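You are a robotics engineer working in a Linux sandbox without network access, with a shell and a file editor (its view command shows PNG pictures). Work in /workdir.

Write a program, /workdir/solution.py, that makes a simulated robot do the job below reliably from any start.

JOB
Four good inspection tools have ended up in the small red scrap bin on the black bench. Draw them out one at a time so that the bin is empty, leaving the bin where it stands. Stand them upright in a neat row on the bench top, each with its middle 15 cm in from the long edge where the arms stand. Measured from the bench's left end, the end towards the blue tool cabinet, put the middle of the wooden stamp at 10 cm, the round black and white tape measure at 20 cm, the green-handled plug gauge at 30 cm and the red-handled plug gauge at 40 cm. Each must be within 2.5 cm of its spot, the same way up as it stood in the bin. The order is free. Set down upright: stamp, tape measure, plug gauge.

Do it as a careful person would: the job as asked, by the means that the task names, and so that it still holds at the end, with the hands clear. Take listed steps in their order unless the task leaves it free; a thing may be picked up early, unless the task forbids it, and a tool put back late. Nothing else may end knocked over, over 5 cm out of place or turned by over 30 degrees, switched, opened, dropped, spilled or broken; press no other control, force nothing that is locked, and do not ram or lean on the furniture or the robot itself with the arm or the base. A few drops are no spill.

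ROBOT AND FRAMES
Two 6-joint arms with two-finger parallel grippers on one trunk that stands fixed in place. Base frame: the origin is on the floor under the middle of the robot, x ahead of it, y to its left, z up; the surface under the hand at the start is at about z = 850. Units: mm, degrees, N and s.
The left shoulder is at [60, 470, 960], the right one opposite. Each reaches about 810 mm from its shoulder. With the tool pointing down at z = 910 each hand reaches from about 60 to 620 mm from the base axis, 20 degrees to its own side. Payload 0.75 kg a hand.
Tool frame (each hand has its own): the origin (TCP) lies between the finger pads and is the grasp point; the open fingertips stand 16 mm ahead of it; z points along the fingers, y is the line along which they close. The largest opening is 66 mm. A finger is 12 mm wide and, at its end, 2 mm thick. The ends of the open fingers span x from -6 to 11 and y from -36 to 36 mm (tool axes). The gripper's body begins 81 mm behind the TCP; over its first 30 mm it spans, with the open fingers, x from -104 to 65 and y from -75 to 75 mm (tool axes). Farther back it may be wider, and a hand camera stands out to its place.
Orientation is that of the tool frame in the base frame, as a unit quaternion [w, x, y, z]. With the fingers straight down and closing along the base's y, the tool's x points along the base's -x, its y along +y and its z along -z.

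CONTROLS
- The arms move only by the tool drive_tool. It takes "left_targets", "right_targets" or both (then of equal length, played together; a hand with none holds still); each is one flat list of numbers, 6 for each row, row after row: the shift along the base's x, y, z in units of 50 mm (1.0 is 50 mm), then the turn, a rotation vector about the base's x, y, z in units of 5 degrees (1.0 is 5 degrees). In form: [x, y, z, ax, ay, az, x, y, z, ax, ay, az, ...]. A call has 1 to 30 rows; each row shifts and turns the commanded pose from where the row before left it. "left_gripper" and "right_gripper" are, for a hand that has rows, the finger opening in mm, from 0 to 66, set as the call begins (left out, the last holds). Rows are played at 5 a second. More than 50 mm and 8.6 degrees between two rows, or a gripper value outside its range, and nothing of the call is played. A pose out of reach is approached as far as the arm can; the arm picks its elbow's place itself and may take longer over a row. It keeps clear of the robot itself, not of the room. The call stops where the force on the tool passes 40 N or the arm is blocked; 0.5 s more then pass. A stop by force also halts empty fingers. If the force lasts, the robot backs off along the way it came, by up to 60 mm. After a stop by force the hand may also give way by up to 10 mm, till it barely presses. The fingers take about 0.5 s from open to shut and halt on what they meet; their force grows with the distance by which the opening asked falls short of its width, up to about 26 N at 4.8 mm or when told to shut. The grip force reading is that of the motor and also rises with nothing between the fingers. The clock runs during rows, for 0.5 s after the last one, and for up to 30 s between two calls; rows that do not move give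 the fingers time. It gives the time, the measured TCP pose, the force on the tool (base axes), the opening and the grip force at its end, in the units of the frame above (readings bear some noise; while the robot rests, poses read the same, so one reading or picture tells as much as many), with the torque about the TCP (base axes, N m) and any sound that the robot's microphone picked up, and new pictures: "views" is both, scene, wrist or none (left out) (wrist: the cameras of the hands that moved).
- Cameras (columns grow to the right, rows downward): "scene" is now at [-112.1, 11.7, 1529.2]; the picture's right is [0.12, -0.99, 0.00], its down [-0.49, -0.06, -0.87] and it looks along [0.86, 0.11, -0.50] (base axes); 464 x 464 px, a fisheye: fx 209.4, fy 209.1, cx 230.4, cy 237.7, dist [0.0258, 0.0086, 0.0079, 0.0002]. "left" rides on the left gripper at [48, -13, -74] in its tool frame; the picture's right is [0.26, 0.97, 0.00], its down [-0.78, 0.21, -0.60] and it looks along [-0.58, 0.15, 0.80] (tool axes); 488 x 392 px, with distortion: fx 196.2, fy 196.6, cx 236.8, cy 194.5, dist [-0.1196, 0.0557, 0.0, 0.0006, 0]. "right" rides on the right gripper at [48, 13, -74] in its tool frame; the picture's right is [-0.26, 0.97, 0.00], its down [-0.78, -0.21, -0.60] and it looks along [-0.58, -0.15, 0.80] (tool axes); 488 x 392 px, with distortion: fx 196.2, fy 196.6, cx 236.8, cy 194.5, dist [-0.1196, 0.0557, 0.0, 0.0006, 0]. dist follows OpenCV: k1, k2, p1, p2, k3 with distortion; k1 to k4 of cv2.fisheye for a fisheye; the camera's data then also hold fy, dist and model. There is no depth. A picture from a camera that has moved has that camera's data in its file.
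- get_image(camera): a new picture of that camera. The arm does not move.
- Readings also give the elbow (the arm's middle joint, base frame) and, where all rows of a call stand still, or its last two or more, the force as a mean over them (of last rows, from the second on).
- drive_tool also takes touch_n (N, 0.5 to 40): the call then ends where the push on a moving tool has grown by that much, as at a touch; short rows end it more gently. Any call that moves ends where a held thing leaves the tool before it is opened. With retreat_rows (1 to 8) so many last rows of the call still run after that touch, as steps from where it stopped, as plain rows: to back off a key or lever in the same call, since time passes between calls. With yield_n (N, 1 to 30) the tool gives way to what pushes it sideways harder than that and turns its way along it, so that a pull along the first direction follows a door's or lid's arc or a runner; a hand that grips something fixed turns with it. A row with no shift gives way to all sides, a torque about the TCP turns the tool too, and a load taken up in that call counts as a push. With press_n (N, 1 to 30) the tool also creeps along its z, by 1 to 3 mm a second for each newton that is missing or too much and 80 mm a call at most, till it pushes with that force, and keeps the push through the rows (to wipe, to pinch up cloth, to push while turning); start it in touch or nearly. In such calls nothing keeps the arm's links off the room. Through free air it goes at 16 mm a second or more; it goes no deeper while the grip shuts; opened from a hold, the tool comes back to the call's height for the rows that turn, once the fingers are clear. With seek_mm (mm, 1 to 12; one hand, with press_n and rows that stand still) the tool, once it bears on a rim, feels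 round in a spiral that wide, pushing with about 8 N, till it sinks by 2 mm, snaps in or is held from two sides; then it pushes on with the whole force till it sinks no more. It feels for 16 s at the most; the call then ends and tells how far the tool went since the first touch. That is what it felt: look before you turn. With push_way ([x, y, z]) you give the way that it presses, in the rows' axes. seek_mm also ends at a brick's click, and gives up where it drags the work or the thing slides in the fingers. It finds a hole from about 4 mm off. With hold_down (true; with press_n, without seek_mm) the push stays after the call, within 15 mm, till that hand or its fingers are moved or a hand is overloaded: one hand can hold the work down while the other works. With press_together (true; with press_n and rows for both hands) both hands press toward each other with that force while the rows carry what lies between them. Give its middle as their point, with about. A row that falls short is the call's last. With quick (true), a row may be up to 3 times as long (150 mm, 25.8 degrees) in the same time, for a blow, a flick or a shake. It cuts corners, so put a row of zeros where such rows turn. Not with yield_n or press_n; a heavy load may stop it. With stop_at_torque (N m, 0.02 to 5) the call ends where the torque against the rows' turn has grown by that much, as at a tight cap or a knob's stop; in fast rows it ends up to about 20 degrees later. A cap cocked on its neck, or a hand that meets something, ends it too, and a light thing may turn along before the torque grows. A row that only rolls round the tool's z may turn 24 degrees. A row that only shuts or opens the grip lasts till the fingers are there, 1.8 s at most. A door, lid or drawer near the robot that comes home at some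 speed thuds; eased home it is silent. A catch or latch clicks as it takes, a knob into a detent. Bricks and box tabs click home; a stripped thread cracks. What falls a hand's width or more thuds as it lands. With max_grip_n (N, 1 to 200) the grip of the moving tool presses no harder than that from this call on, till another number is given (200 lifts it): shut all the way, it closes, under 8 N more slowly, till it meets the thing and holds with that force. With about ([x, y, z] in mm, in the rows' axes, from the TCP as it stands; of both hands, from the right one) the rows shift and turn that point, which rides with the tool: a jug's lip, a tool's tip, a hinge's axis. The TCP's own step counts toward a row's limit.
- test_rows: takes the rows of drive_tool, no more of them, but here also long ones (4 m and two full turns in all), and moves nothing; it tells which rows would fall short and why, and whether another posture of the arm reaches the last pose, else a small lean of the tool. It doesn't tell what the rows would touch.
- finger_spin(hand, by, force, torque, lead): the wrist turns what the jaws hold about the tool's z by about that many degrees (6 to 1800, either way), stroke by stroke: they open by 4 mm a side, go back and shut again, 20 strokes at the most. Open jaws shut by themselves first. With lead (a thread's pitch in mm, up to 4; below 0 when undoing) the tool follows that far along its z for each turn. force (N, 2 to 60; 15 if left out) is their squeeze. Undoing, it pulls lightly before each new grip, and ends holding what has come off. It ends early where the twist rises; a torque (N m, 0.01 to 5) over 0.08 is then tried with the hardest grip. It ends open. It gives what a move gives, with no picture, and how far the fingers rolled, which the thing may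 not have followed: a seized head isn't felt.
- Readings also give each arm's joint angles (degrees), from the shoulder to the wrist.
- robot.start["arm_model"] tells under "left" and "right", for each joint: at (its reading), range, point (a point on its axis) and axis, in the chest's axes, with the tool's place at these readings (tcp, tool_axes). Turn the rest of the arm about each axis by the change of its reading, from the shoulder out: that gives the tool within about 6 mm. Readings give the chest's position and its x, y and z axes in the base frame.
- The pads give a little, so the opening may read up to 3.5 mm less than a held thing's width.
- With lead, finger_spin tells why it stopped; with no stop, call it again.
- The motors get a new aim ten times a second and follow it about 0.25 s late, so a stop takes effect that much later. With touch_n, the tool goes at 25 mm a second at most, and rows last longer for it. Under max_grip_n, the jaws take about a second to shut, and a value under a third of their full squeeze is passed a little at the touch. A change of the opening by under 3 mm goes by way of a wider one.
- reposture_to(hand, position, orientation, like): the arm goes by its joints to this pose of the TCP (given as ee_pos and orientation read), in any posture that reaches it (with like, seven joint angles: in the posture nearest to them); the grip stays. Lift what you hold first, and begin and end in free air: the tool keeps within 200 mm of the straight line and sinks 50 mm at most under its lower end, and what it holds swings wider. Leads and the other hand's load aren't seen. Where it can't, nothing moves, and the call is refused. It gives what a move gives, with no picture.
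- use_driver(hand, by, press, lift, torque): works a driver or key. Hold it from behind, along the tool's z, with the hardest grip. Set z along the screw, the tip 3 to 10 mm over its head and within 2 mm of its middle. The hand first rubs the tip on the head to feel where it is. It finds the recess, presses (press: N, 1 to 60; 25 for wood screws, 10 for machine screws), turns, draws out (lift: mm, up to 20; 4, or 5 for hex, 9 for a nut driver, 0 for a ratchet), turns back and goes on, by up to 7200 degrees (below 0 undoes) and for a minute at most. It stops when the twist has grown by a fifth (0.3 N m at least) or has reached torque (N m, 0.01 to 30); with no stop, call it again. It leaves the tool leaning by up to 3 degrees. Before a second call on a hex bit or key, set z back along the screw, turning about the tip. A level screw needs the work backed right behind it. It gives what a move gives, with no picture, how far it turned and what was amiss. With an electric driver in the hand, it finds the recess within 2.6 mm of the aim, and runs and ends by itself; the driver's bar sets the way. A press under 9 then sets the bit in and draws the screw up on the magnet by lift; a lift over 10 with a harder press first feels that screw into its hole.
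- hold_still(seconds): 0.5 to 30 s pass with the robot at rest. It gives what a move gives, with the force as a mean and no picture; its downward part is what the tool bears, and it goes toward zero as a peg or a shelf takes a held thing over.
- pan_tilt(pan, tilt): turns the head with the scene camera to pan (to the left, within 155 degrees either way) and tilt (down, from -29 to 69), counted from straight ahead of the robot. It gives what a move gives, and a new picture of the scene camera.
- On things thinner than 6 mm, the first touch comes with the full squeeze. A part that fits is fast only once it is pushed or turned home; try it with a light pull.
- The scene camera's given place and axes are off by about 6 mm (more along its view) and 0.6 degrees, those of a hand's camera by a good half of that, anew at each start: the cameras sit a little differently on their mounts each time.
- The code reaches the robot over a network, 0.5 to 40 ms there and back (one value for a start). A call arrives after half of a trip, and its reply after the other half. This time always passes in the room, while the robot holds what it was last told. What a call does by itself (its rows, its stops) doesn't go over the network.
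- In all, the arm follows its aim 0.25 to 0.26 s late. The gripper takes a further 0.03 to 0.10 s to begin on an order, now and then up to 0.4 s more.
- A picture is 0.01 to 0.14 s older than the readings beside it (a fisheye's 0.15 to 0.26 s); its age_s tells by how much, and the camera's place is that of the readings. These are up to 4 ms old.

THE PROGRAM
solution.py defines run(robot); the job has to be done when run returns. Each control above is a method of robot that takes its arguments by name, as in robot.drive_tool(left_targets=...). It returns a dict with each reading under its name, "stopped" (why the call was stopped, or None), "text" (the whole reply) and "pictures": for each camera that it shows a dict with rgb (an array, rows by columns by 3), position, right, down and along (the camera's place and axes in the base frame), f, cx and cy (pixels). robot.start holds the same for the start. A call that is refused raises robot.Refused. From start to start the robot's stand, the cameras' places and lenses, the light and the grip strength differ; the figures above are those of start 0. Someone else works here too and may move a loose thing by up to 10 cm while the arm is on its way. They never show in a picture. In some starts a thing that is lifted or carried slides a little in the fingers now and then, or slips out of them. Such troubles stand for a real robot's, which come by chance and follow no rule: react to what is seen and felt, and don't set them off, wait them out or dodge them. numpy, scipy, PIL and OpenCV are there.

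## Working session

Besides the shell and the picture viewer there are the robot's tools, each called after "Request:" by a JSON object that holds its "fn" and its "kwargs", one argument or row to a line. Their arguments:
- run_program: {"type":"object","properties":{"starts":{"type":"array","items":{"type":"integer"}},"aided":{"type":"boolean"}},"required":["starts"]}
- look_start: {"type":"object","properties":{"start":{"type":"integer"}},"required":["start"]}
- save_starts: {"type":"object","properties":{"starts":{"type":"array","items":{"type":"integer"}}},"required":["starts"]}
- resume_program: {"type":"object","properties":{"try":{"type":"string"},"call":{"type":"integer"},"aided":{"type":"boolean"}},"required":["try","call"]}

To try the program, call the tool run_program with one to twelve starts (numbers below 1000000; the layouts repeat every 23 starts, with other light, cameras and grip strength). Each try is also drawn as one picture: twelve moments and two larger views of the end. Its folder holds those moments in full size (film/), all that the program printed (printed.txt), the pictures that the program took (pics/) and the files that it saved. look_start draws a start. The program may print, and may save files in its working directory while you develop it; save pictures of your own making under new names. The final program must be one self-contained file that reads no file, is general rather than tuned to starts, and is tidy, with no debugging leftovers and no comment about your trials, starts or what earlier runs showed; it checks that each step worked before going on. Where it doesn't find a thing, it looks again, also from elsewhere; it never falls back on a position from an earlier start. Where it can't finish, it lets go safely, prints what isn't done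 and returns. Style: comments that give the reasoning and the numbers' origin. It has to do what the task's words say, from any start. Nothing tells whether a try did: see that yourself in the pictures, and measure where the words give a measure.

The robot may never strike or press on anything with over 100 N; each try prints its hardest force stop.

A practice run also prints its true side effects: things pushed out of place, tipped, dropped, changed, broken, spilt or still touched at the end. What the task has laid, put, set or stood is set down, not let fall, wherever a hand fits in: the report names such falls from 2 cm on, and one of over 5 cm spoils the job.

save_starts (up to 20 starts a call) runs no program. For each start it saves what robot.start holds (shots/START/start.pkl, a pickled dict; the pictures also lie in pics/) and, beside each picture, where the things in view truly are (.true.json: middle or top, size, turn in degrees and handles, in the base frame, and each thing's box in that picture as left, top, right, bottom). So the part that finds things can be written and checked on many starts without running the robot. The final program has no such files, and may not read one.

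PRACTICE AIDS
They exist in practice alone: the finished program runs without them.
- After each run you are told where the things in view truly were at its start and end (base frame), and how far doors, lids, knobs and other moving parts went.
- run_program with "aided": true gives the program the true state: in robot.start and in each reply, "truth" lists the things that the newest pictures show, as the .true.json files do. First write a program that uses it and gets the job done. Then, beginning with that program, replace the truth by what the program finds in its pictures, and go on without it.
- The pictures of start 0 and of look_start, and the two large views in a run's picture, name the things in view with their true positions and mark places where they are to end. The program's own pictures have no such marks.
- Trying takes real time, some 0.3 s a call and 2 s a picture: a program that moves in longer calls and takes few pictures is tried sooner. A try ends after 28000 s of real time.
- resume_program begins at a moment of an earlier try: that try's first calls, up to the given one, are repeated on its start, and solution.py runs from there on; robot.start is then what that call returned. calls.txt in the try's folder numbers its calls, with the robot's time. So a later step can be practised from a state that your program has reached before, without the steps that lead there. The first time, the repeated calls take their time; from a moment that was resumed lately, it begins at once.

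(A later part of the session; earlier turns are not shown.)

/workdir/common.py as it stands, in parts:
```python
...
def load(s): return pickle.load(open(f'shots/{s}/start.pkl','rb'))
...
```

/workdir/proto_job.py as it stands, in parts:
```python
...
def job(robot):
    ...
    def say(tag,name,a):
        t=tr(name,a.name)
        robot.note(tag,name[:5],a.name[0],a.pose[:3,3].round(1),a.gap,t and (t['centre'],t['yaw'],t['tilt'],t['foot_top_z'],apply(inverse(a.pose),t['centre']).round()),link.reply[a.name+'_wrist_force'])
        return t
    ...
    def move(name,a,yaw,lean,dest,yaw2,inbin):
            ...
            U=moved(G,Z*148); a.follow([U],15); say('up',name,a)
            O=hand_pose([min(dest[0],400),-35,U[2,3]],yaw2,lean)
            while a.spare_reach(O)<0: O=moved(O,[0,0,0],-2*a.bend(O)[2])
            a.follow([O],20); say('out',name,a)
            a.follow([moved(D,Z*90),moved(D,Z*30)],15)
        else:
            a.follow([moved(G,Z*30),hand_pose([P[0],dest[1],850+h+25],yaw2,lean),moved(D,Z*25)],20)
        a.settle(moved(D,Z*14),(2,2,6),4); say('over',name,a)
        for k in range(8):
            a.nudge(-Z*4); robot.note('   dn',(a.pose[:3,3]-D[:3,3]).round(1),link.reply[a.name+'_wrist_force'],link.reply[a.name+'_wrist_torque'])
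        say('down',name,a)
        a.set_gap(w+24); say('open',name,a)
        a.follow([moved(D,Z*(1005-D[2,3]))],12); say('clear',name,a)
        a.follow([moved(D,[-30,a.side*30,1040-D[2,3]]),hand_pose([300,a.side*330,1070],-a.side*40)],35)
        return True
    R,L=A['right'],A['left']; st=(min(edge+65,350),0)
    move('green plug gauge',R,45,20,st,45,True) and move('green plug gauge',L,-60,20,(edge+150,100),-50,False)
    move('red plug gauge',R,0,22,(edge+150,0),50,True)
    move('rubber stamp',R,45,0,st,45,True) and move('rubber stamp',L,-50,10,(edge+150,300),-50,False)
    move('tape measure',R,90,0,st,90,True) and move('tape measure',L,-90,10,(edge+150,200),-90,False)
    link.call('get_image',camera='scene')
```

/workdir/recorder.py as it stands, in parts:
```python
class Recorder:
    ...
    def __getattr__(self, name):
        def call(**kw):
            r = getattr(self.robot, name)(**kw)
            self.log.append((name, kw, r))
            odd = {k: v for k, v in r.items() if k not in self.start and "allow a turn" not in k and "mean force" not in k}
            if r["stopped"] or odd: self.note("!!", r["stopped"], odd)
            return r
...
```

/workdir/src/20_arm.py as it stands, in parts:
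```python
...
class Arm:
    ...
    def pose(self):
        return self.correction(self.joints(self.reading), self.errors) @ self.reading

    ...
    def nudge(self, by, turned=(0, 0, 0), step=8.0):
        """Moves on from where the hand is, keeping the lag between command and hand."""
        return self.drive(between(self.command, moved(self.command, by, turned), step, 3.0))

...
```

```bash
cd /workdir; sed 's/\.0\b//g' runs/007_start0/notes.txt | cut -c1-170
```

```text
21 !! None {'taken': ''}
22 !! None {'taken': ''}
22 see green r [ 300.1 -396.  1103. ] 66.1 ([490, -140, 911], -90, 0, [854, 969], array([-285.,  139.,  195.])) [4.1, 1.8, 0.7]
25 !! None {'taken': ''}
25 hover green r [ 489.9 -139.6 1009.3] 36.1 ([490, -140, 911], -90, 0, [854, 969], array([34., -1., 92.])) [5.2, 4.9, 7.4]
30 !! None {'taken': ''}
30 at green r [ 489.7 -139.9  945.7] 36.1 ([490, -140, 911], -90, 0, [854, 969], array([12., -0., 33.])) [-15.5, -10.6, -2.9]
32 !! None {'taken': ''}
32 shut green r [ 490.2 -139.8  946.1] 16.8 ([490, -140, 912], -90, 0, [854, 969], array([12., -0., 32.])) [-11.9, -10.3, -0.4]
34 !! None {'taken': ''}
34 lift green r [ 489.5 -140.2  963.4] 16.8 ([489, -141, 929], -90, 1, [871, 987], array([12., -0., 32.])) [-9.9, -6.8, -9.7]
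36 !! None {'taken': ''}
36 up green r [ 487.8 -140.3 1092.2] 16.8 ([487, -140, 1058], -90, 0, [1000, 1116], array([12.,  0., 32.])) [-20.7, -14.8, -16]
38 !! None {'taken': ''}
38 out green r [ 354.1  -30.8 1077. ] 16.8 ([353, -31, 1042], -90, 2, [984, 1101], array([12.,  1., 33.])) [3.8, 5.5, -4.2]
41 !! None {'taken': ''}
41 over green r [349.7  -0.2 959.1] 16.8 ([350, 0, 924], -90, 1, [867, 982], array([12., -0., 33.])) [2.9, 3.4, 5.1]
42    dn [-0.3  0.2 11.6] [1.9, 4.7, 5.4] [-0.35, 0.24, -0.05]
43    dn [-0.5 -0.1  7.3] [2.6, 4.4, 5.2] [-0.3, 0.31, -0.01]
44    dn [-0.9 -0.7  3.2] [2.4, 4.6, 4.4] [-0.38, 0.25, -0.01]
45    dn [-1.  -0.8 -1. ] [2.5, 2.3, 5.1] [-0.36, 0.28, 0]
46    dn [ 0.1  0.3 -1.8] [7.7, 12.3, 11.3] [-0.33, 0.3, -0.09]
47    dn [ 1.   1.  -1.7] [9.2, 14.2, 14.4] [-0.38, 0.31, -0.1]
48    dn [ 1.6  1.9 -1.9] [7.9, 11.6, 14.9] [-0.35, 0.24, -0.07]
49    dn [ 2.   1.7 -2.6] [6.8, 10.9, 17.2] [-0.5, 0.35, -0.08]
50 !! None {'taken': ''}
50 down green r [352.    1.7 941.4] 15.1 ([352, 2, 908], -74, 0, [850, 965], array([12.,  0., 31.])) [6.8, 10.9, 17.2]
52 !! None {'taken': ''}
52 open green r [352.9   2.2 941.5] 40.3 ([352, 2, 907], -74, 0, [850, 965], array([14.,  0., 32.])) [5.6, 11.1, 3.6]
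54 !! None {'taken': ''}
54 clear green r [349.1  -1.9 984.4] 40.3 ([352, 2, 907], -74, 0, [850, 965], array([20.,  1., 75.])) [-2.9, -3.7, -9]
56 !! None {'taken': ''}
56 see green l [ 298.8  394.4 1108.6] 66.1 ([352, 2, 907], -74, 0, [850, 965], array([-208., -326.,  218.])) [2.2, -0.4, 0.1]
58 !! None {'taken': ''}
58 hover green l [ 352.7    3.3 1001.8] 45.9 ([352, 2, 907], -74, 0, [850, 965], array([32.,  1., 89.])) [2.5, -2.4, 6.7]
62 !! None {'taken': ''}
62 at green l [352.3   0.6 945.1] 45.9 ([352, 2, 907], -74, 0, [850, 965], array([14.,  0., 35.])) [2.3, -2.2, 5.9]
64 !! None {'taken': ''}
64 shut green l [352.6   0.8 944. ] 16.5 ([352, 1, 908], -74, 0, [850, 965], array([13., -1., 34.])) [2.6, -2.8, 8]
66 !! None {'taken': ''}
66 lift green l [350.5   3.9 954.7] 15.1 ([350, 5, 918], -59, 1, [860, 976], array([12., -0., 35.])) [-5, 8.9, -9]
69 !! None {'taken': ''}
69 over green l [450.7 100.6 959.1] 15.1 ([450, 100, 922], -49, 1, [864, 980], array([12., -0., 35.])) [-12.9, 13.1, -4.3]
70    dn [ 2.1 -1.2 15.3] [-1.8, 2.1, 1.4] [0.28, 0.37, 0]
71    dn [ 3.4 -2.1 12.4] [2.3, -1.7, 4.3] [0.29, 0.32, 0]
72    dn [ 2.6 -1.1  7.8] [3.1, -2.3, 4.5] [0.24, 0.32, -0.03]
73    dn [ 2.4 -0.7  4.9] [2.6, -1.8, 4.4] [0.35, 0.36, 0.03]
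74    dn [ 3.1 -1.2  1. ] [3.3, -3.6, 7] [0.43, 0.41, 0]
75    dn [ 3.8 -2.6  0.5] [4.3, -5.1, 10.1] [0.46, 0.38, 0]
76    dn [ 4.1 -3.2  0.8] [7.3, -8, 15] [0.41, 0.39, -0.02]
77    dn [ 5.  -3.8  0.7] [7.7, -7.8, 16.6] [0.39, 0.41, -0.01]
78 !! None {'taken': ''}
78 down green l [455.   96.2 944.7] 15.1 ([454, 96, 908], -49, 1, [850, 966], array([14., -1., 34.])) [7.7, -7.8, 16.6]
80 !! None {'taken': ''}
80 open green l [454.9  96.  944.9] 40.3 ([453, 97, 907], -49, 0, [850, 965], array([16., -0., 35.])) [-3.4, 3.5, -1.7]
82 !! None {'taken': ''}
82 clear green l [450.3 100.  985.7] 40.3 ([453, 97, 907], -49, 0, [850, 965], array([20.,  2., 76.])) [0, -0.7, -8.3]
84 !! None {'taken': ''}
84 see red p r [ 301.4 -327.5 1069.5] 40.3 ([490, -200, 911], -90, 0, [854, 969], array([-228.,  -26.,  156.])) [4.3, 2.6, -0.1]
87 !! None {'taken': ''}
87 hover red p r [ 489.7 -200.5 1011.8] 36.1 ([490, -200, 911], -90, 0, [854, 969], array([38.,  0., 93.])) [4.8, 2, 7]
90 !! None {'taken': ''}
90 at red p r [ 490.4 -199.8  950.2] 36.1 ([490, -200, 911], -90, 0, [854, 969], array([15., -0., 36.])) [3.9, 1.6, 6.4]
92 !! None {'taken': ''}
92 shut red p r [ 490.3 -199.8  949.8] 17.4 ([490, -200, 911], -90, 0, [854, 969], array([15., -0., 36.])) [-7.2, -6.5, 1.2]
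94 !! None {'taken': ''}
94 lift red p r [ 488.2 -200.1  962. ] 17.4 ([487, -201, 924], -90, 2, [866, 982], array([15., -0., 35.])) [-9, -8.4, -7.4]
96 !! None {'taken': ''}
96 up red p r [ 491.4 -197.4 1076.7] 17.4 ([490, -198, 1039], -90, 2, [980, 1097], array([14., -0., 35.])) [-6.2, -4.3, -12.7]
98 !! None {'taken': ''}
98 out red p r [ 399.9  -37.6 1093.7] 17.4 ([399, -37, 1055], -40, 1, [997, 1113], array([14.,  1., 36.])) [-17, -21.2, -16.5]
101 !! None {'taken': ''}
101 over red p r [450.7  -0.3 954.4] 17.4 ([449, -1, 916], -40, 1, [858, 974], array([15.,  1., 35.])) [22.6, 27, 1.8]
102    dn [0.1 0.  7.1] [22.8, 25.5, 1.6] [-0.24, 0.39, 0.01]
103    dn [0.2 0.3 5.5] [22.2, 25.2, 1.2] [-0.34, 0.35, -0.03]
104    dn [-0.4 -0.2  2.4] [21, 25.5, 2.5] [-0.3, 0.32, -0.02]
105    dn [-0.7 -0.5  2.3] [19.1, 23.5, 4.1] [-0.35, 0.34, 0.02]
106    dn [-0.5 -0.3  2.2] [18.3, 22.6, 5.5] [-0.39, 0.34, 0]
107    dn [-0.5 -0.3  2.1] [16.4, 21.4, 6.1] [-0.44, 0.37, -0.05]
108    dn [0.  0.3 2.2] [14.4, 18.9, 8.1] [-0.41, 0.37, 0.03]
109    dn [0.  0.3 2.1] [15.1, 18.5, 9.4] [-0.4, 0.36, 0.03]
110 !! None {'taken': ''}
110 down red p r [450.    0.3 946.1] 17.4 ([449, 0, 908], -40, 0, [850, 965], array([16.,  1., 35.])) [15.1, 18.5, 9.4]
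112 !! None {'taken': ''}
112 open red p r [449.7   0.2 946.2] 40.3 ([449, 0, 907], -40, 0, [850, 965], array([16.,  0., 36.])) [3.8, 6.4, 2]
114 !! None {'taken': ''}
114 clear red p r [ 449.     0.4 1002.3] 40.3 ([449, 0, 907], -40, 0, [850, 965], array([37., -1., 88.])) [-20.1, -23.1, -9.1]
116 !! None {'taken': ''}
116 see rubbe r [ 306.  -328.8 1070.6] 40.3 ([355, -170, 893], -90, 0, [854, 932], array([-138.,   88.,  180.])) [12.1, 7, 5.4]
119 !! None {'taken': ''}
119 hover rubbe r [ 354.7 -170.4 1010.1] 53.2 ([355, -170, 893], -90, 0, [854, 932], array([ -0.,  -1., 117.])) [3.5, 4.6, 6.6]
125 !! None {'taken': ''}
125 at rubbe r [ 355.  -171.1  910.5] 53.2 ([355, -170, 893], -90, 0, [854, 932], array([-1.,  1., 17.])) [-4.9, -7.5, 0.4]
127 !! None {'taken': ''}
127 shut rubbe r [ 353.5 -169.3  910.7] 26 ([354, -169, 893], -90, 0, [854, 932], array([-1., -0., 18.])) [-7.5, -8.6, -0.2]
129 !! None {'taken': ''}
129 lift rubbe r [ 352.6 -170.5  924.1] 26 ([353, -170, 906], -90, 2, [866, 946], array([-1.,  0., 18.])) [-0.7, -0.3, -10.1]
131 !! None {'taken': ''}
131 up rubbe r [ 356.1 -168.6 1047.3] 26 ([356, -168, 1030], -90, 2, [990, 1070], array([-1.,  0., 17.])) [-1.7, -0.3, -10.1]
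133 !! None {'taken': ''}
133 out rubbe r [ 352.8  -38.1 1061.3] 26 ([354, -36, 1043], -90, 5, [1002, 1085], array([-1.,  0., 18.])) [-15, -25, -14.8]
136 !! None {'taken': ''}
136 over rubbe r [349.7   0.  920. ] 26 ([350, 1, 902], -90, 1, [863, 941], array([-1.,  0., 18.])) [19.3, 29, 3]
137    dn [ 0.2  1.  10. ] [17.4, 27.2, 2.9] [-0.3, 0.27, 0.05]
138    dn [-0.2  0.3  4.7] [17.8, 28.9, 2.2] [-0.34, 0.28, -0.01]
139    dn [-0.1  0.6  3. ] [17.5, 27.4, 2.5] [-0.3, 0.29, 0]
140    dn [-0.5 -0.4 -0.7] [16.5, 27.3, 4] [-0.37, 0.23, -0.03]
141    dn [-0.6 -0.5 -0.7] [16.4, 25.4, 5.3] [-0.45, 0.28, -0.02]
142    dn [ 0.1  0.2 -0.8] [14.5, 24.2, 7.3] [-0.43, 0.3, -0.05]
143    dn [ 0.2  0.2 -0.9] [14.1, 24.2, 8.4] [-0.48, 0.25, -0.05]
144    dn [ 0.5  0.5 -0.9] [13.6, 21.9, 10.9] [-0.48, 0.27, -0.02]
145 !! None {'taken': ''}
145 down rubbe r [350.5   0.5 907.1] 26 ([350, 1, 889], -90, 1, [850, 928], array([ 0.,  1., 18.])) [13.6, 21.9, 10.9]
147 !! None {'taken': ''}
147 open rubbe r [350.3   0.2 907.4] 57.1 ([350, 1, 889], -90, 0, [850, 928], array([ 0.,  1., 18.])) [-0.2, -2, 0.4]
149 !! None {'taken': ''}
149 clear rubbe r [ 351.    -0.7 1004. ] 57.1 ([350, 1, 889], -90, 0, [850, 928], array([ -1.,   1., 115.])) [-16.1, -23.3, -9.2]
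151 !! None {'taken': ''}
151 see rubbe l [ 301.5  326.9 1075.4] 40.3 ([350, 1, 889], -90, 0, [850, 928], array([-247., -214.,  190.])) [1.9, -2, -0.4]
153 !! None {'taken': ''}
153 hover rubbe l [ 349.2    0.3 1000.1] 63.3 ([350, 1, 889], -90, 0, [850, 928], array([ 20.,   3., 109.])) [3.1, -4.8, 6.2]
156 !! None {'taken': ''}
156 at rubbe l [351.    1.  910.1] 63.3 ([350, 1, 889], -90, 0, [850, 928], array([ 4., -1., 21.])) [0.9, -4, 5.4]
158 !! None {'taken': ''}
158 shut rubbe l [351.5   1.4 908.7] 27.2 ([351, 2, 889], -90, 0, [850, 928], array([ 4.,  0., 19.])) [1.4, -1, 5.3]
160 !! None {'taken': ''}
160 lift rubbe l [350.3   3.3 923.2] 27.2 ([350, 4, 903], -91, 2, [864, 943], array([ 4.,  0., 20.])) [-6.8, 9.2, -6.5]
163 !! None {'taken': ''}
163 over rubbe l [450.2 299.6 925.3] 27.2 ([449, 300, 904], -91, 1, [865, 943], array([ 5., -0., 21.])) [-11.5, 4, 0.1]
164    dn [ 2.6 -1.2 14.4] [-4.2, 1, 3.9] [0.09, 0.42, 0.04]
165    dn [ 4.6 -1.3 11.5] [2, -1.7, 6] [0.16, 0.43, 0]
166    dn [ 3.3 -0.5  8.2] [2.5, -1.5, 6.5] [0.17, 0.4, -0.03]
167    dn [ 3.9 -0.4  4.1] [1.6, -2.1, 5.4] [0.17, 0.39, -0.02]
168    dn [ 4.2 -0.6  1.7] [2.1, -1.7, 9.1] [0.28, 0.41, -0.04]
169    dn [ 5.6 -1.2  1.5] [2.7, -0.6, 14.5] [0.12, 0.58, -0.1]
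170    dn [ 6.5 -1.5  1.4] [1.6, -0.7, 17.1] [0.13, 0.56, -0.06]
171    dn [ 8.6 -2.1  0.8] [3, -1.2, 24.2] [0.12, 0.43, -0.05]
172 !! None {'taken': ''}
172 down rubbe l [458.6 297.9 908.8] 26.9 ([457, 299, 889], -91, 1, [850, 928], array([ 6., -1., 19.])) [3, -1.2, 24.2]
174 !! None {'taken': ''}
174 open rubbe l [454.9 299.7 895.4] 57.1 ([457, 298, 889], -91, 0, [850, 928], array([-1.,  1.,  7.])) [1.4, -1.1, 6.3]
176 !! None {'taken': ''}
176 clear rubbe l [449.3 299.6 995.5] 57.1 ([457, 298, 889], -91, 0, [850, 928], array([ 10.,   9., 106.])) [0.2, -0.6, -8.7]
178 !! None {'taken': ''}
178 see tape  r [ 300.7 -330.2 1074. ] 57.1 ([420, -170, 887], -90, 1, [854, 921], array([-195.,   44.,  187.])) [4.1, 3.1, -0.8]
180 !! None {'taken': ''}
180 hover tape  r [ 421.3 -169.9 1019.1] 52.1 ([420, -170, 887], -90, 1, [854, 921], array([  2.,  -1., 132.])) [3.5, 2.6, 7]
183 !! None {'taken': ''}
183 at tape  r [ 420.6 -170.7  911. ] 52.1 ([420, -170, 887], -90, 1, [854, 921], array([-1.,  0., 24.])) [3.7, 3, 5.8]
185 !! None {'taken': ''}
185 shut tape  r [ 420.6 -170.7  910.5] 31.6 ([420, -170, 887], -90, 0, [854, 921], array([-1.,  1., 24.])) [2.2, 0.2, 7.7]
187 !! None {'taken': ''}
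187 lift tape  r [ 417.  -173.2  922.1] 31.6 ([416, -173, 899], -90, 2, [864, 934], array([-1.,  0., 23.])) [-7.3, -6.6, -9.1]
189 !! None {'taken': ''}
189 up tape  r [ 421.5 -169.3 1049.8] 31.6 ([420, -168, 1027], -90, 2, [993, 1062], array([-2.,  1., 23.])) [-12.8, -10.7, -13.8]
191 !! None {'taken': ''}
191 out tape  r [ 352.7  -37.6 1055.3] 31.6 ([352, -35, 1032], -90, 3, [996, 1068], array([-1.,  1., 23.])) [-18.1, -26.6, -17.4]
194 !! None {'taken': ''}
194 over tape  r [350.7  -0.7 919.3] 31.6 ([350, 0, 896], -90, 1, [862, 930], array([-1.,  0., 23.])) [20.3, 30.5, 1]
195    dn [-0.  -0.8 10.7] [14.8, 23.3, -1.5] [-0.27, 0.25, -0.01]
196    dn [ 0.4 -0.2  9.3] [18.1, 28.4, 0.9] [-0.29, 0.28, -0.04]
197    dn [ 0.2 -0.3  4.7] [16.9, 27.3, 0.4] [-0.32, 0.32, -0.03]
198    dn [ 0.1 -0.6  2.1] [17.1, 28.2, 1.9] [-0.29, 0.26, -0.01]
199    dn [ 0.1 -0.6  2. ] [17.2, 26.9, 3] [-0.49, 0.31, -0.07]
200    dn [-0.1 -0.9  2. ] [15.8, 24.9, 5.6] [-0.57, 0.27, -0.05]
201    dn [-0.2 -0.7  1.8] [14.4, 23.9, 7] [-0.61, 0.31, -0.06]
202    dn [-0.3 -0.6  1.8] [12.9, 20.6, 10] [-0.64, 0.44, -0.02]
203 !! None {'taken': ''}
203 down tape  r [349.7  -0.6 906.8] 31.6 ([349, 0, 883], -90, 1, [850, 917], array([-0.,  1., 24.])) [12.9, 20.6, 10]
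205 !! None {'taken': ''}
205 open tape  r [349.7  -0.8 905.5] 55.7 ([349, 1, 883], -90, 1, [850, 917], array([-1.,  1., 23.])) [10.1, 16, 4.9]
207 !! None {'taken': ''}
207 clear tape  r [ 350.    0. 1004.] 55.7 ([349, 1, 883], -90, 1, [850, 917], array([ -1.,  -1., 121.])) [-10.3, -16.9, -6.1]
209 !! None {'taken': ''}
209 see tape  l [ 303.1  330.7 1074.8] 57.1 ([349, 1, 883], -90, 1, [850, 917], array([-248., -218.,  196.])) [4.2, -1.7, 0.3]
211 !! None {'taken': ''}
211 hover tape  l [350.4   2.6 997.8] 61.9 ([349, 1, 883], -90, 1, [850, 917], array([ 18.,   2., 113.])) [7, -8.9, 6.7]
215 !! None {'taken': ''}
215 at tape  l [348.9   1.1 895.6] 61.9 ([349, 1, 883], -90, 1, [850, 917], array([ 2.,  0., 12.])) [2.8, -3.7, 5.5]
217 !! None {'taken': ''}
217 shut tape  l [349.    1.2 895.1] 31.6 ([347, 1, 883], -90, 0, [850, 917], array([ 2., -2., 12.])) [-6.4, 10.2, 2.5]
219 !! None {'taken': ''}
219 lift tape  l [345.8   4.4 906.8] 31.6 ([344, 4, 895], -90, 2, [860, 930], array([ 1., -2., 12.])) [-4.8, 10.7, -8.2]
223 !! None {'taken': ''}
223 over tape  l [451.2 200.6 907.9] 31.6 ([449, 200, 895], -90, 1, [861, 929], array([ 2., -2., 13.])) [4.3, -1, 2.8]
224    dn [ 1.8 -0.1 10.7] [3.6, 0.1, 3.9] [0.15, 0.37, -0.04]
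225    dn [ 2.7 -0.3  6.4] [3, -0.2, 2.9] [0.2, 0.37, -0.01]
226    dn [2.  0.1 2.1] [6.7, -2.5, 8.1] [0.09, 0.46, -0.1]
227    dn [ 2.5 -0.3  1.8] [3.9, -2.7, 12] [0.28, 0.67, -0.15]
228    dn [ 3.1 -0.8  1.7] [3.9, -1.8, 16.9] [0.5, 0.67, -0.13]
229    dn [ 3.4 -1.   1.7] [4.9, -1.9, 21.2] [0.46, 0.71, -0.09]
230    dn [ 3.6 -1.2  1.5] [4.9, -0.7, 24.6] [0.48, 0.78, -0.07]
231    dn [ 4.5 -2.1  1.2] [1.7, 1.3, 27.9] [0.42, 0.76, -0.09]
232 !! None {'taken': ''}
232 down tape  l [454.5 197.9 895.2] 31.6 ([453, 197, 883], -90, 1, [850, 917], array([ 1., -2., 12.])) [1.7, 1.3, 27.9]
234 !! None {'taken': ''}
234 open tape  l [451.4 200.  877. ] 55.7 ([453, 197, 883], -90, 1, [850, 917], array([-4.,  2., -5.])) [2.2, -0.8, 6]
236 !! None {'taken': ''}
236 clear tape  l [449.5 197.8 992.3] 55.7 ([453, 197, 883], -90, 1, [850, 917], array([ 16.,  10., 108.])) [-0.1, 0.3, -7.5]
238 !! None {'taken': ''}
238 cpu 13.965341431
```

```bash
cd /workdir; python3 - <<'E'
s=open('proto_job.py').read()
a=s.index("        for k in range(8):"); b=s.index("        say('down'")
s=s[:a]+'''        zs=[a.pose[2,3]]
        for k in range(12):
            a.nudge(-Z*4); zs.append(a.pose[2,3])
            if len(zs)>2 and zs[-3]-zs[-1]<1 and link.reply[a.name+'_wrist_force'][2]>5: break
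        a.nudge(Z*7)
'''+s[b:]
s=s.replace("R,45,20,st,45","R,30,20,st,45").replace("R,0,22","R,30,22").replace("L,-60,20","L,-75,20")
open('proto_job.py','w').write(s)
s=open('recorder.py').read()
s=s.replace('and "mean force" not in k','and "mean force" not in k and k != "taken"')
open('recorder.py','w').write(s)
E
cat src/10_base.py src/20_arm.py src/30_view.py proto_job.py recorder.py > solution.py
```

```text
(no output)
```

Request:
{"fn": "run_program", "kwargs": {
  "starts": [1,2,3,4,5,6,7,8,9,10,11,12],
  "aided": true
}}

```text
start 1: the program ran to its end; ended at 262 s after 242 calls; force stops 0; side effects: none; picture: runs/008_start1/film.png
truly, at the start (base frame, mm): rubber stamp middle [255.0, -170.0, 893.0], turned -90.0 degrees; bench front strip top [325.0, -450.0, 850.0], turned -90.0 degrees; tape measure middle [320.0, -170.0, 887.0], turned -90.0 degrees; green plug gauge middle [390.0, -140.0, 911.0], turned -90.0 degrees; red plug gauge middle [390.0, -200.0, 911.0], turned -90.0 degrees; scrap tray middle [330.0, -170.0, 912.0], turned -90.0 degrees; job card middle [530.0, 210.0, 851.0], turned -87.0 degrees; drilled flange middle [560.0, -100.0, 866.0], turned -145.0 degrees; scrubbing brush middle [547.0, -325.0, 892.0], turned 0.0 degrees; bolt middle [645.0, 150.0, 857.0], turned -66.0 degrees; bolt middle [675.0, 85.0, 857.0], turned -128.0 degrees; bolt middle [715.0, 160.0, 857.0], turned -98.0 degrees; ink pad middle [718.0, -90.0, 858.0], turned 180.0 degrees; bronze bush middle [700.0, -275.0, 864.0], turned -90.0 degrees
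truly, at the end (base frame, mm): rubber stamp middle [348.0, 296.0, 889.0], turned -89.0 degrees; bench front strip top [325.0, -450.0, 850.0], turned -90.0 degrees; tape measure middle [351.0, 199.0, 883.0], turned -90.0 degrees; green plug gauge middle [353.0, 97.0, 907.0], turned -49.0 degrees; red plug gauge middle [343.0, 5.0, 907.0], turned -70.0 degrees; scrap tray middle [330.0, -170.0, 912.0], turned -90.0 degrees; scrubbing brush middle [547.0, -325.0, 892.0], turned 0.0 degrees; job card middle [530.0, 210.0, 851.0], turned -87.0 degrees; turned flange middle [560.0, -550.0, 866.0], turned -100.0 degrees; drilled flange middle [560.0, -100.0, 866.0], turned -145.0 degrees; nut middle [655.0, 275.0, 853.0], turned -30.0 degrees; bolt middle [645.0, 150.0, 857.0], turned -66.0 degrees

start 2: the program ran to its end; ended at 272 s after 245 calls; force stops 0; side effects: none; picture: runs/008_start2/film.png
truly, at the start (base frame, mm): rubber stamp middle [305.0, -170.0, 893.0], turned -90.0 degrees; bench front strip top [375.0, -450.0, 850.0], turned -90.0 degrees; tape measure middle [370.0, -170.0, 887.0], turned -90.0 degrees; green plug gauge middle [440.0, -140.0, 911.0], turned -90.0 degrees; red plug gauge middle [440.0, -200.0, 911.0], turned -90.0 degrees; scrap tray middle [380.0, -170.0, 912.0], turned -90.0 degrees; job card middle [580.0, 210.0, 851.0], turned -87.0 degrees; drilled flange middle [610.0, -100.0, 866.0], turned -145.0 degrees; bolt middle [695.0, 150.0, 857.0], turned -66.0 degrees; scrubbing brush middle [597.0, -325.0, 892.0], turned 0.0 degrees; bolt middle [725.0, 85.0, 857.0], turned -128.0 degrees
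truly, at the end (base frame, mm): rubber stamp middle [399.0, 291.0, 889.0], turned -96.0 degrees; bench front strip top [375.0, -450.0, 850.0], turned -90.0 degrees; tape measure middle [397.0, 200.0, 883.0], turned -92.0 degrees; green plug gauge middle [392.0, 94.0, 907.0], turned -51.0 degrees; red plug gauge middle [397.0, 1.0, 907.0], turned -70.0 degrees; scrap tray middle [358.0, -181.0, 912.0], turned -90.0 degrees; scrubbing brush middle [597.0, -325.0, 892.0], turned 0.0 degrees; job card middle [580.0, 210.0, 851.0], turned -87.0 degrees; turned flange middle [610.0, -550.0, 866.0], turned -100.0 degrees; drilled flange middle [610.0, -100.0, 866.0], turned -145.0 degrees

start 3: the program ran to its end; ended at 255 s after 228 calls; force stops 0; side effects: none; picture: runs/008_start3/film.png
truly, at the start (base frame, mm): rubber stamp middle [355.0, -170.0, 893.0], turned -90.0 degrees; bench front strip top [425.0, -450.0, 850.0], turned -90.0 degrees; tape measure middle [420.0, -170.0, 887.0], turned -90.0 degrees; green plug gauge middle [490.0, -140.0, 911.0], turned -90.0 degrees; red plug gauge middle [490.0, -200.0, 911.0], turned -90.0 degrees; scrap tray middle [430.0, -170.0, 912.0], turned -90.0 degrees; scrubbing brush middle [647.0, -325.0, 892.0], turned 0.0 degrees; drilled flange middle [660.0, -100.0, 866.0], turned -145.0 degrees; job card middle [630.0, 210.0, 851.0], turned -87.0 degrees
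truly, at the end (base frame, mm): rubber stamp middle [456.0, 296.0, 889.0], turned -93.0 degrees; bench front strip top [425.0, -450.0, 850.0], turned -90.0 degrees; tape measure middle [452.0, 196.0, 883.0], turned -90.0 degrees; green plug gauge middle [463.0, 80.0, 907.0], turned -51.0 degrees; red plug gauge middle [447.0, -3.0, 907.0], turned -70.0 degrees; scrap tray middle [428.0, -179.0, 912.0], turned -92.0 degrees; scrubbing brush middle [647.0, -325.0, 892.0], turned 0.0 degrees; job card middle [630.0, 210.0, 851.0], turned -87.0 degrees

start 4: the program ran to its end; ended at 257 s after 229 calls; force stops 0; side effects: none; picture: runs/008_start4/film.png
truly, at the start (base frame, mm): rubber stamp middle [255.0, -170.0, 893.0], turned -90.0 degrees; bench front strip top [325.0, -450.0, 850.0], turned -90.0 degrees; tape measure middle [320.0, -170.0, 887.0], turned -90.0 degrees; green plug gauge middle [390.0, -140.0, 911.0], turned -90.0 degrees; red plug gauge middle [390.0, -200.0, 911.0], turned -90.0 degrees; scrap tray middle [330.0, -170.0, 912.0], turned -90.0 degrees; scrubbing brush middle [547.0, -325.0, 892.0], turned 0.0 degrees; drilled flange middle [560.0, -100.0, 866.0], turned -145.0 degrees; job card middle [530.0, 210.0, 851.0], turned -87.0 degrees; washer middle [575.0, 335.0, 851.0], turned -90.0 degrees; bolt middle [645.0, 150.0, 857.0], turned -66.0 degrees; bronze bush middle [700.0, -275.0, 864.0], turned -90.0 degrees; bronze bush middle [700.0, -317.0, 864.0], turned -70.0 degrees; bolt middle [675.0, 85.0, 857.0], turned -128.0 degrees; bronze bush middle [700.0, -359.0, 864.0], turned -50.0 degrees; ink pad middle [718.0, -90.0, 858.0], turned 180.0 degrees
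truly, at the end (base frame, mm): rubber stamp middle [353.0, 297.0, 889.0], turned -91.0 degrees; bench front strip top [325.0, -450.0, 850.0], turned -90.0 degrees; tape measure middle [353.0, 195.0, 883.0], turned -90.0 degrees; green plug gauge middle [351.0, 97.0, 907.0], turned -50.0 degrees; red plug gauge middle [348.0, -2.0, 907.0], turned -70.0 degrees; scrap tray middle [327.0, -175.0, 912.0], turned -91.0 degrees; scrubbing brush middle [547.0, -325.0, 892.0], turned 0.0 degrees; job card middle [530.0, 210.0, 851.0], turned -87.0 degrees; turned flange middle [560.0, -550.0, 866.0], turned -100.0 degrees; drilled flange middle [560.0, -100.0, 866.0], turned -145.0 degrees; bolt middle [645.0, 150.0, 857.0], turned -66.0 degrees

start 5: the program ran to its end; ended at 255 s after 236 calls; force stops 0; side effects: none; picture: runs/008_start5/film.png
truly, at the start (base frame, mm): rubber stamp middle [305.0, -170.0, 893.0], turned -90.0 degrees; bench front strip top [375.0, -450.0, 850.0], turned -90.0 degrees; tape measure middle [370.0, -170.0, 887.0], turned -90.0 degrees; green plug gauge middle [440.0, -140.0, 911.0], turned -90.0 degrees; red plug gauge middle [440.0, -200.0, 911.0], turned -90.0 degrees; scrap tray middle [380.0, -170.0, 912.0], turned -90.0 degrees; job card middle [580.0, 210.0, 851.0], turned -87.0 degrees; drilled flange middle [610.0, -100.0, 866.0], turned -145.0 degrees; scrubbing brush middle [597.0, -325.0, 892.0], turned 0.0 degrees; bolt middle [695.0, 150.0, 857.0], turned -66.0 degrees; bolt middle [725.0, 85.0, 857.0], turned -128.0 degrees
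truly, at the end (base frame, mm): rubber stamp middle [400.0, 293.0, 889.0], turned -94.0 degrees; bench front strip top [375.0, -450.0, 850.0], turned -90.0 degrees; tape measure middle [398.0, 181.0, 883.0], turned -91.0 degrees; green plug gauge middle [392.0, 97.0, 907.0], turned -51.0 degrees; red plug gauge middle [398.0, -1.0, 907.0], turned -70.0 degrees; scrap tray middle [357.0, -181.0, 912.0], turned -92.0 degrees; scrubbing brush middle [597.0, -325.0, 892.0], turned 0.0 degrees; job card middle [580.0, 210.0, 851.0], turned -87.0 degrees; turned flange middle [610.0, -550.0, 866.0], turned -100.0 degrees; drilled flange middle [610.0, -100.0, 866.0], turned -145.0 degrees

start 6: the program ran to its end; ended at 272 s after 243 calls; force stops 0; side effects: none; picture: runs/008_start6/film.png
truly, at the start (base frame, mm): rubber stamp middle [355.0, -170.0, 893.0], turned -90.0 degrees; bench front strip top [425.0, -450.0, 850.0], turned -90.0 degrees; tape measure middle [420.0, -170.0, 887.0], turned -90.0 degrees; green plug gauge middle [490.0, -140.0, 911.0], turned -90.0 degrees; red plug gauge middle [490.0, -200.0, 911.0], turned -90.0 degrees; scrap tray middle [430.0, -170.0, 912.0], turned -90.0 degrees; drilled flange middle [660.0, -100.0, 866.0], turned -145.0 degrees; scrubbing brush middle [647.0, -325.0, 892.0], turned 0.0 degrees
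truly, at the end (base frame, mm): rubber stamp middle [463.0, 301.0, 889.0], turned -93.0 degrees; bench front strip top [425.0, -450.0, 850.0], turned -90.0 degrees; tape measure middle [453.0, 197.0, 883.0], turned -90.0 degrees; green plug gauge middle [454.0, 95.0, 907.0], turned -50.0 degrees; red plug gauge middle [449.0, -3.0, 907.0], turned -71.0 degrees; scrap tray middle [427.0, -178.0, 912.0], turned -92.0 degrees; scrubbing brush middle [647.0, -325.0, 892.0], turned 0.0 degrees; job card middle [630.0, 210.0, 851.0], turned -87.0 degrees

start 7: the program ran to its end; ended at 253 s after 229 calls; force stops 0; side effects: none; picture: runs/008_start7/film.png
truly, at the start (base frame, mm): rubber stamp middle [255.0, -170.0, 893.0], turned -90.0 degrees; bench front strip top [325.0, -450.0, 850.0], turned -90.0 degrees; tape measure middle [320.0, -170.0, 887.0], turned -90.0 degrees; green plug gauge middle [390.0, -140.0, 911.0], turned -90.0 degrees; red plug gauge middle [390.0, -200.0, 911.0], turned -90.0 degrees; scrap tray middle [330.0, -170.0, 912.0], turned -90.0 degrees; job card middle [530.0, 210.0, 851.0], turned -87.0 degrees; drilled flange middle [560.0, -100.0, 866.0], turned -145.0 degrees; scrubbing brush middle [547.0, -325.0, 892.0], turned 0.0 degrees; bolt middle [645.0, 150.0, 857.0], turned -66.0 degrees; bolt middle [675.0, 85.0, 857.0], turned -128.0 degrees; bolt middle [715.0, 160.0, 857.0], turned -98.0 degrees; bronze bush middle [700.0, -275.0, 864.0], turned -90.0 degrees
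truly, at the end (base frame, mm): rubber stamp middle [349.0, 294.0, 889.0], turned -93.0 degrees; bench front strip top [325.0, -450.0, 850.0], turned -90.0 degrees; tape measure middle [347.0, 199.0, 883.0], turned -90.0 degrees; green plug gauge middle [349.0, 97.0, 907.0], turned -50.0 degrees; red plug gauge middle [346.0, 0.0, 907.0], turned -70.0 degrees; scrap tray middle [326.0, -175.0, 912.0], turned -91.0 degrees; scrubbing brush middle [547.0, -325.0, 892.0], turned 0.0 degrees; job card middle [530.0, 210.0, 851.0], turned -87.0 degrees; turned flange middle [560.0, -550.0, 866.0], turned -100.0 degrees; drilled flange middle [560.0, -100.0, 866.0], turned -145.0 degrees; bolt middle [645.0, 150.0, 857.0], turned -66.0 degrees

start 8: the program ran to its end; ended at 257 s after 230 calls; force stops 0; side effects: none; picture: runs/008_start8/film.png
truly, at the start (base frame, mm): rubber stamp middle [305.0, -170.0, 893.0], turned -90.0 degrees; bench front strip top [375.0, -450.0, 850.0], turned -90.0 degrees; tape measure middle [370.0, -170.0, 887.0], turned -90.0 degrees; green plug gauge middle [440.0, -140.0, 911.0], turned -90.0 degrees; red plug gauge middle [440.0, -200.0, 911.0], turned -90.0 degrees; scrap tray middle [380.0, -170.0, 912.0], turned -90.0 degrees; drilled flange middle [610.0, -100.0, 866.0], turned -145.0 degrees; job card middle [580.0, 210.0, 851.0], turned -87.0 degrees; scrubbing brush middle [597.0, -325.0, 892.0], turned 0.0 degrees
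truly, at the end (base frame, mm): rubber stamp middle [403.0, 299.0, 889.0], turned -90.0 degrees; bench front strip top [375.0, -450.0, 850.0], turned -90.0 degrees; tape measure middle [399.0, 197.0, 883.0], turned -89.0 degrees; green plug gauge middle [401.0, 99.0, 907.0], turned -49.0 degrees; red plug gauge middle [395.0, 1.0, 907.0], turned -69.0 degrees; scrap tray middle [380.0, -170.0, 912.0], turned -90.0 degrees; scrubbing brush middle [597.0, -325.0, 892.0], turned 0.0 degrees; job card middle [580.0, 210.0, 851.0], turned -87.0 degrees; turned flange middle [610.0, -550.0, 866.0], turned -100.0 degrees; drilled flange middle [610.0, -100.0, 866.0], turned -145.0 degrees

start 9: the program ran to its end; ended at 266 s after 237 calls; force stops 0; side effects: none; picture: runs/008_start9/film.png
truly, at the start (base frame, mm): rubber stamp middle [355.0, -170.0, 893.0], turned -90.0 degrees; bench front strip top [425.0, -450.0, 850.0], turned -90.0 degrees; tape measure middle [420.0, -170.0, 887.0], turned -90.0 degrees; green plug gauge middle [490.0, -140.0, 911.0], turned -90.0 degrees; red plug gauge middle [490.0, -200.0, 911.0], turned -90.0 degrees; scrap tray middle [430.0, -170.0, 912.0], turned -90.0 degrees; job card middle [630.0, 210.0, 851.0], turned -87.0 degrees; drilled flange middle [660.0, -100.0, 866.0], turned -145.0 degrees
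truly, at the end (base frame, mm): rubber stamp middle [455.0, 295.0, 889.0], turned -93.0 degrees; bench front strip top [425.0, -450.0, 850.0], turned -90.0 degrees; tape measure middle [450.0, 198.0, 883.0], turned -91.0 degrees; green plug gauge middle [446.0, 98.0, 907.0], turned -51.0 degrees; red plug gauge middle [448.0, 0.0, 907.0], turned -70.0 degrees; scrap tray middle [429.0, -179.0, 912.0], turned -93.0 degrees; scrubbing brush middle [647.0, -325.0, 892.0], turned 0.0 degrees; job card middle [630.0, 210.0, 851.0], turned -87.0 degrees

start 10: the program ran to its end; ended at 263 s after 237 calls; force stops 0; side effects: none; picture: runs/008_start10/film.png
truly, at the start (base frame, mm): rubber stamp middle [255.0, -170.0, 893.0], turned -90.0 degrees; bench front strip top [325.0, -450.0, 850.0], turned -90.0 degrees; tape measure middle [320.0, -170.0, 887.0], turned -90.0 degrees; green plug gauge middle [390.0, -140.0, 911.0], turned -90.0 degrees; red plug gauge middle [390.0, -200.0, 911.0], turned -90.0 degrees; scrap tray middle [330.0, -170.0, 912.0], turned -90.0 degrees; job card middle [530.0, 210.0, 851.0], turned -87.0 degrees; drilled flange middle [560.0, -100.0, 866.0], turned -145.0 degrees; bolt middle [645.0, 150.0, 857.0], turned -66.0 degrees; scrubbing brush middle [547.0, -325.0, 892.0], turned 0.0 degrees; washer middle [632.0, 312.0, 851.0], turned -90.0 degrees; nut middle [655.0, 275.0, 853.0], turned -30.0 degrees; bolt middle [675.0, 85.0, 857.0], turned -128.0 degrees
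truly, at the end (base frame, mm): rubber stamp middle [355.0, 294.0, 889.0], turned -92.0 degrees; bench front strip top [325.0, -450.0, 850.0], turned -90.0 degrees; tape measure middle [355.0, 194.0, 883.0], turned -91.0 degrees; green plug gauge middle [351.0, 95.0, 907.0], turned -50.0 degrees; red plug gauge middle [349.0, 0.0, 907.0], turned -70.0 degrees; scrap tray middle [328.0, -177.0, 912.0], turned -92.0 degrees; scrubbing brush middle [547.0, -325.0, 892.0], turned 0.0 degrees; job card middle [530.0, 210.0, 851.0], turned -87.0 degrees; turned flange middle [560.0, -550.0, 866.0], turned -100.0 degrees; drilled flange middle [560.0, -100.0, 866.0], turned -145.0 degrees; bolt middle [645.0, 150.0, 857.0], turned -66.0 degrees

start 11: the program ran to its end; ended at 266 s after 243 calls; force stops 0; side effects: none; picture: runs/008_start11/film.png
truly, at the start (base frame, mm): rubber stamp middle [305.0, -170.0, 893.0], turned -90.0 degrees; bench front strip top [375.0, -450.0, 850.0], turned -90.0 degrees; tape measure middle [370.0, -170.0, 887.0], turned -90.0 degrees; green plug gauge middle [440.0, -140.0, 911.0], turned -90.0 degrees; red plug gauge middle [440.0, -200.0, 911.0], turned -90.0 degrees; scrap tray middle [380.0, -170.0, 912.0], turned -90.0 degrees; job card middle [580.0, 210.0, 851.0], turned -87.0 degrees; drilled flange middle [610.0, -100.0, 866.0], turned -145.0 degrees
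truly, at the end (base frame, mm): rubber stamp middle [402.0, 297.0, 889.0], turned -79.0 degrees; bench front strip top [375.0, -450.0, 850.0], turned -90.0 degrees; tape measure middle [398.0, 199.0, 883.0], turned -90.0 degrees; green plug gauge middle [396.0, 98.0, 907.0], turned -50.0 degrees; red plug gauge middle [396.0, 3.0, 907.0], turned -70.0 degrees; scrap tray middle [370.0, -176.0, 912.0], turned -90.0 degrees; scrubbing brush middle [597.0, -325.0, 892.0], turned 0.0 degrees; job card middle [580.0, 210.0, 851.0], turned -87.0 degrees; turned flange middle [610.0, -550.0, 866.0], turned -100.0 degrees; drilled flange middle [610.0, -100.0, 866.0], turned -145.0 degrees

start 12: the program ran to its end; ended at 261 s after 235 calls; force stops 0; side effects: none; picture: runs/008_start12/film.png
truly, at the start (base frame, mm): rubber stamp middle [355.0, -170.0, 893.0], turned -90.0 degrees; bench front strip top [425.0, -450.0, 850.0], turned -90.0 degrees; tape measure middle [420.0, -170.0, 887.0], turned -90.0 degrees; green plug gauge middle [490.0, -140.0, 911.0], turned -90.0 degrees; red plug gauge middle [490.0, -200.0, 911.0], turned -90.0 degrees; scrap tray middle [430.0, -170.0, 912.0], turned -90.0 degrees; drilled flange middle [660.0, -100.0, 866.0], turned -145.0 degrees; scrubbing brush middle [647.0, -325.0, 892.0], turned 0.0 degrees; job card middle [630.0, 210.0, 851.0], turned -87.0 degrees
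truly, at the end (base frame, mm): rubber stamp middle [457.0, 298.0, 889.0], turned -92.0 degrees; bench front strip top [425.0, -450.0, 850.0], turned -90.0 degrees; tape measure middle [457.0, 199.0, 883.0], turned -90.0 degrees; green plug gauge middle [453.0, 100.0, 907.0], turned -50.0 degrees; red plug gauge middle [448.0, -3.0, 907.0], turned -70.0 degrees; scrap tray middle [429.0, -175.0, 912.0], turned -92.0 degrees; scrubbing brush middle [647.0, -325.0, 892.0], turned 0.0 degrees; job card middle [630.0, 210.0, 851.0], turned -87.0 degrees
```

```bash
cd /workdir; grep -H -E "MOVED|FALLEN|!!" runs/008_start*/notes.txt | cut -c1-220 | head -20; cat > t6.py <<'E'
import pickle,sys,re,numpy as np
np.set_printoptions(suppress=True,precision=0)
for s in sys.argv[2:]:
    L=pickle.load(open(f'runs/{sys.argv[1]}_start{s}/log.pkl','rb')); N=open(f'runs/{sys.argv[1]}_start{s}/notes.txt').read().splitlines()
    tag={int(l.split()[0]):' '.join(l.split()[1:3]) for l in N}
    last=None;o=[]
    for i,(n,kw,r) in enumerate(L):
        for t in r.get('truth',[]):
            if t['name']=='scrap tray':
                if last is not None and t['centre']!=last: o.append(f"{tag.get(i)} {np.subtract(t['centre'],last)}")
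                last=t['centre']
    print(s,'bin:',o[:4])
    for l in N:
        m=re.search(r'array\((\[.*?\])\)',l)
        if not m: continue
        v=np.array(eval(m.group(1))); k=l.split()[1]
        if k in('lift','up','out','over','down') and abs(v-v0).max()>2: print('     slide',l[:22],v-v0)
        v0=v
E
python3 t6.py 008 1 2 3 4 5 6 7 8 9 10 11 12
```

```text
1 bin: []
     slide 99 out red p r [ 348.9 [-1.  3.  0.]
     slide 161 over rubbe l [350. [ 5. -3. -1.]
     slide 195 over tape  r [265. [ 0. -1.  6.]
     slide 227 over tape  l [351. [ 2. -5. -1.]
2 bin: ['None [ 0. -4.  4.]', 'None [ 2. -9. -4.]', 'None [-1.  0.  1.]', 'None [-2.  0.  4.]']
     slide 36 out green r [ 315.1 [-1.  2.  4.]
     slide 172 over rubbe l [400. [-3.  3.  1.]
     slide 231 over tape  l [401. [-2.  3.  1.]
3 bin: ['None [ 0. -1.  1.]', 'None [ 0. -6.  6.]', 'at red [ 0.  0. -1.]', 'None [-1.  0. -6.]']
     slide 38 over green r [349.5 [ 1. -1.  3.]
     slide 65 over green l [450.2 [-4.  0. 17.]
     slide 158 over rubbe l [451. [-3.  2.  1.]
     slide 185 up tape  r [ 418.2 [-1.  0.  3.]
     slide 212 lift tape  l [342. [2. 0. 9.]
4 bin: ['None [ 0. -2.  3.]', 'None [ 0. -3.  2.]', 'None [-2.  2. -5.]', 'None [-1. -2.  0.]']
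5 bin: ['None [0. 0. 1.]', 'None [ -1. -10.   7.]', 'None [ 1.  1. -8.]', 'None [-1. -3.  0.]']
     slide 67 over green l [400.5 [3. 0. 0.]
     slide 193 out tape  r [ 315. [-0. -2.  3.]
     slide 226 over tape  l [402. [-13.   2.  22.]
6 bin: ['None [ 0. -2.  2.]', 'None [ 0. -4.  4.]', 'None [-1.  1. -6.]', 'None [-1. -3.  0.]']
     slide 167 over rubbe l [450. [ 1.  4. -4.]
7 bin: ['None [ 0. -1.  2.]', 'None [ 0. -3.  3.]', 'None [-2.  2. -5.]', 'None [-2. -3.  0.]']
8 bin: []
     slide 157 over rubbe l [398. [ 3. -4. -1.]
     slide 215 over tape  l [400. [ 1. -3.  1.]
9 bin: ['None [0. 0. 1.]', 'None [ 0. -4.  3.]', 'None [ 0. -2.  2.]', 'None [ 0.  2. -3.]']
10 bin: ['None [ 0. -3.  3.]', 'None [ 0. -4.  4.]', 'None [-1.  1. -7.]', 'None [-1. -1.  0.]']
     slide 160 over rubbe l [350. [-3.  2.  2.]
     slide 174 down rubbe l [355. [ -2.   0. -25.]
11 bin: ['None [ 0. -4.  4.]', 'None [ 0. -2.  2.]', 'None [0. 0. 1.]', 'None [ 0.  0. -1.]']
     slide 98 out red p r [ 397.9 [-3.  2.  2.]
12 bin: ['None [ 0. -1.  2.]', 'None [ 0. -3.  2.]', 'None [-1.  1. -4.]', 'None [ 0. -2.  0.]']
     slide 67 over green l [450.2 [0. 0. 3.]
     slide 98 out red p r [ 398.6 [ 1. -1.  3.]
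     slide 102 over red p r [450. [1. 0. 3.]
     slide 218 lift tape  l [348. [3. 0. 9.]
```

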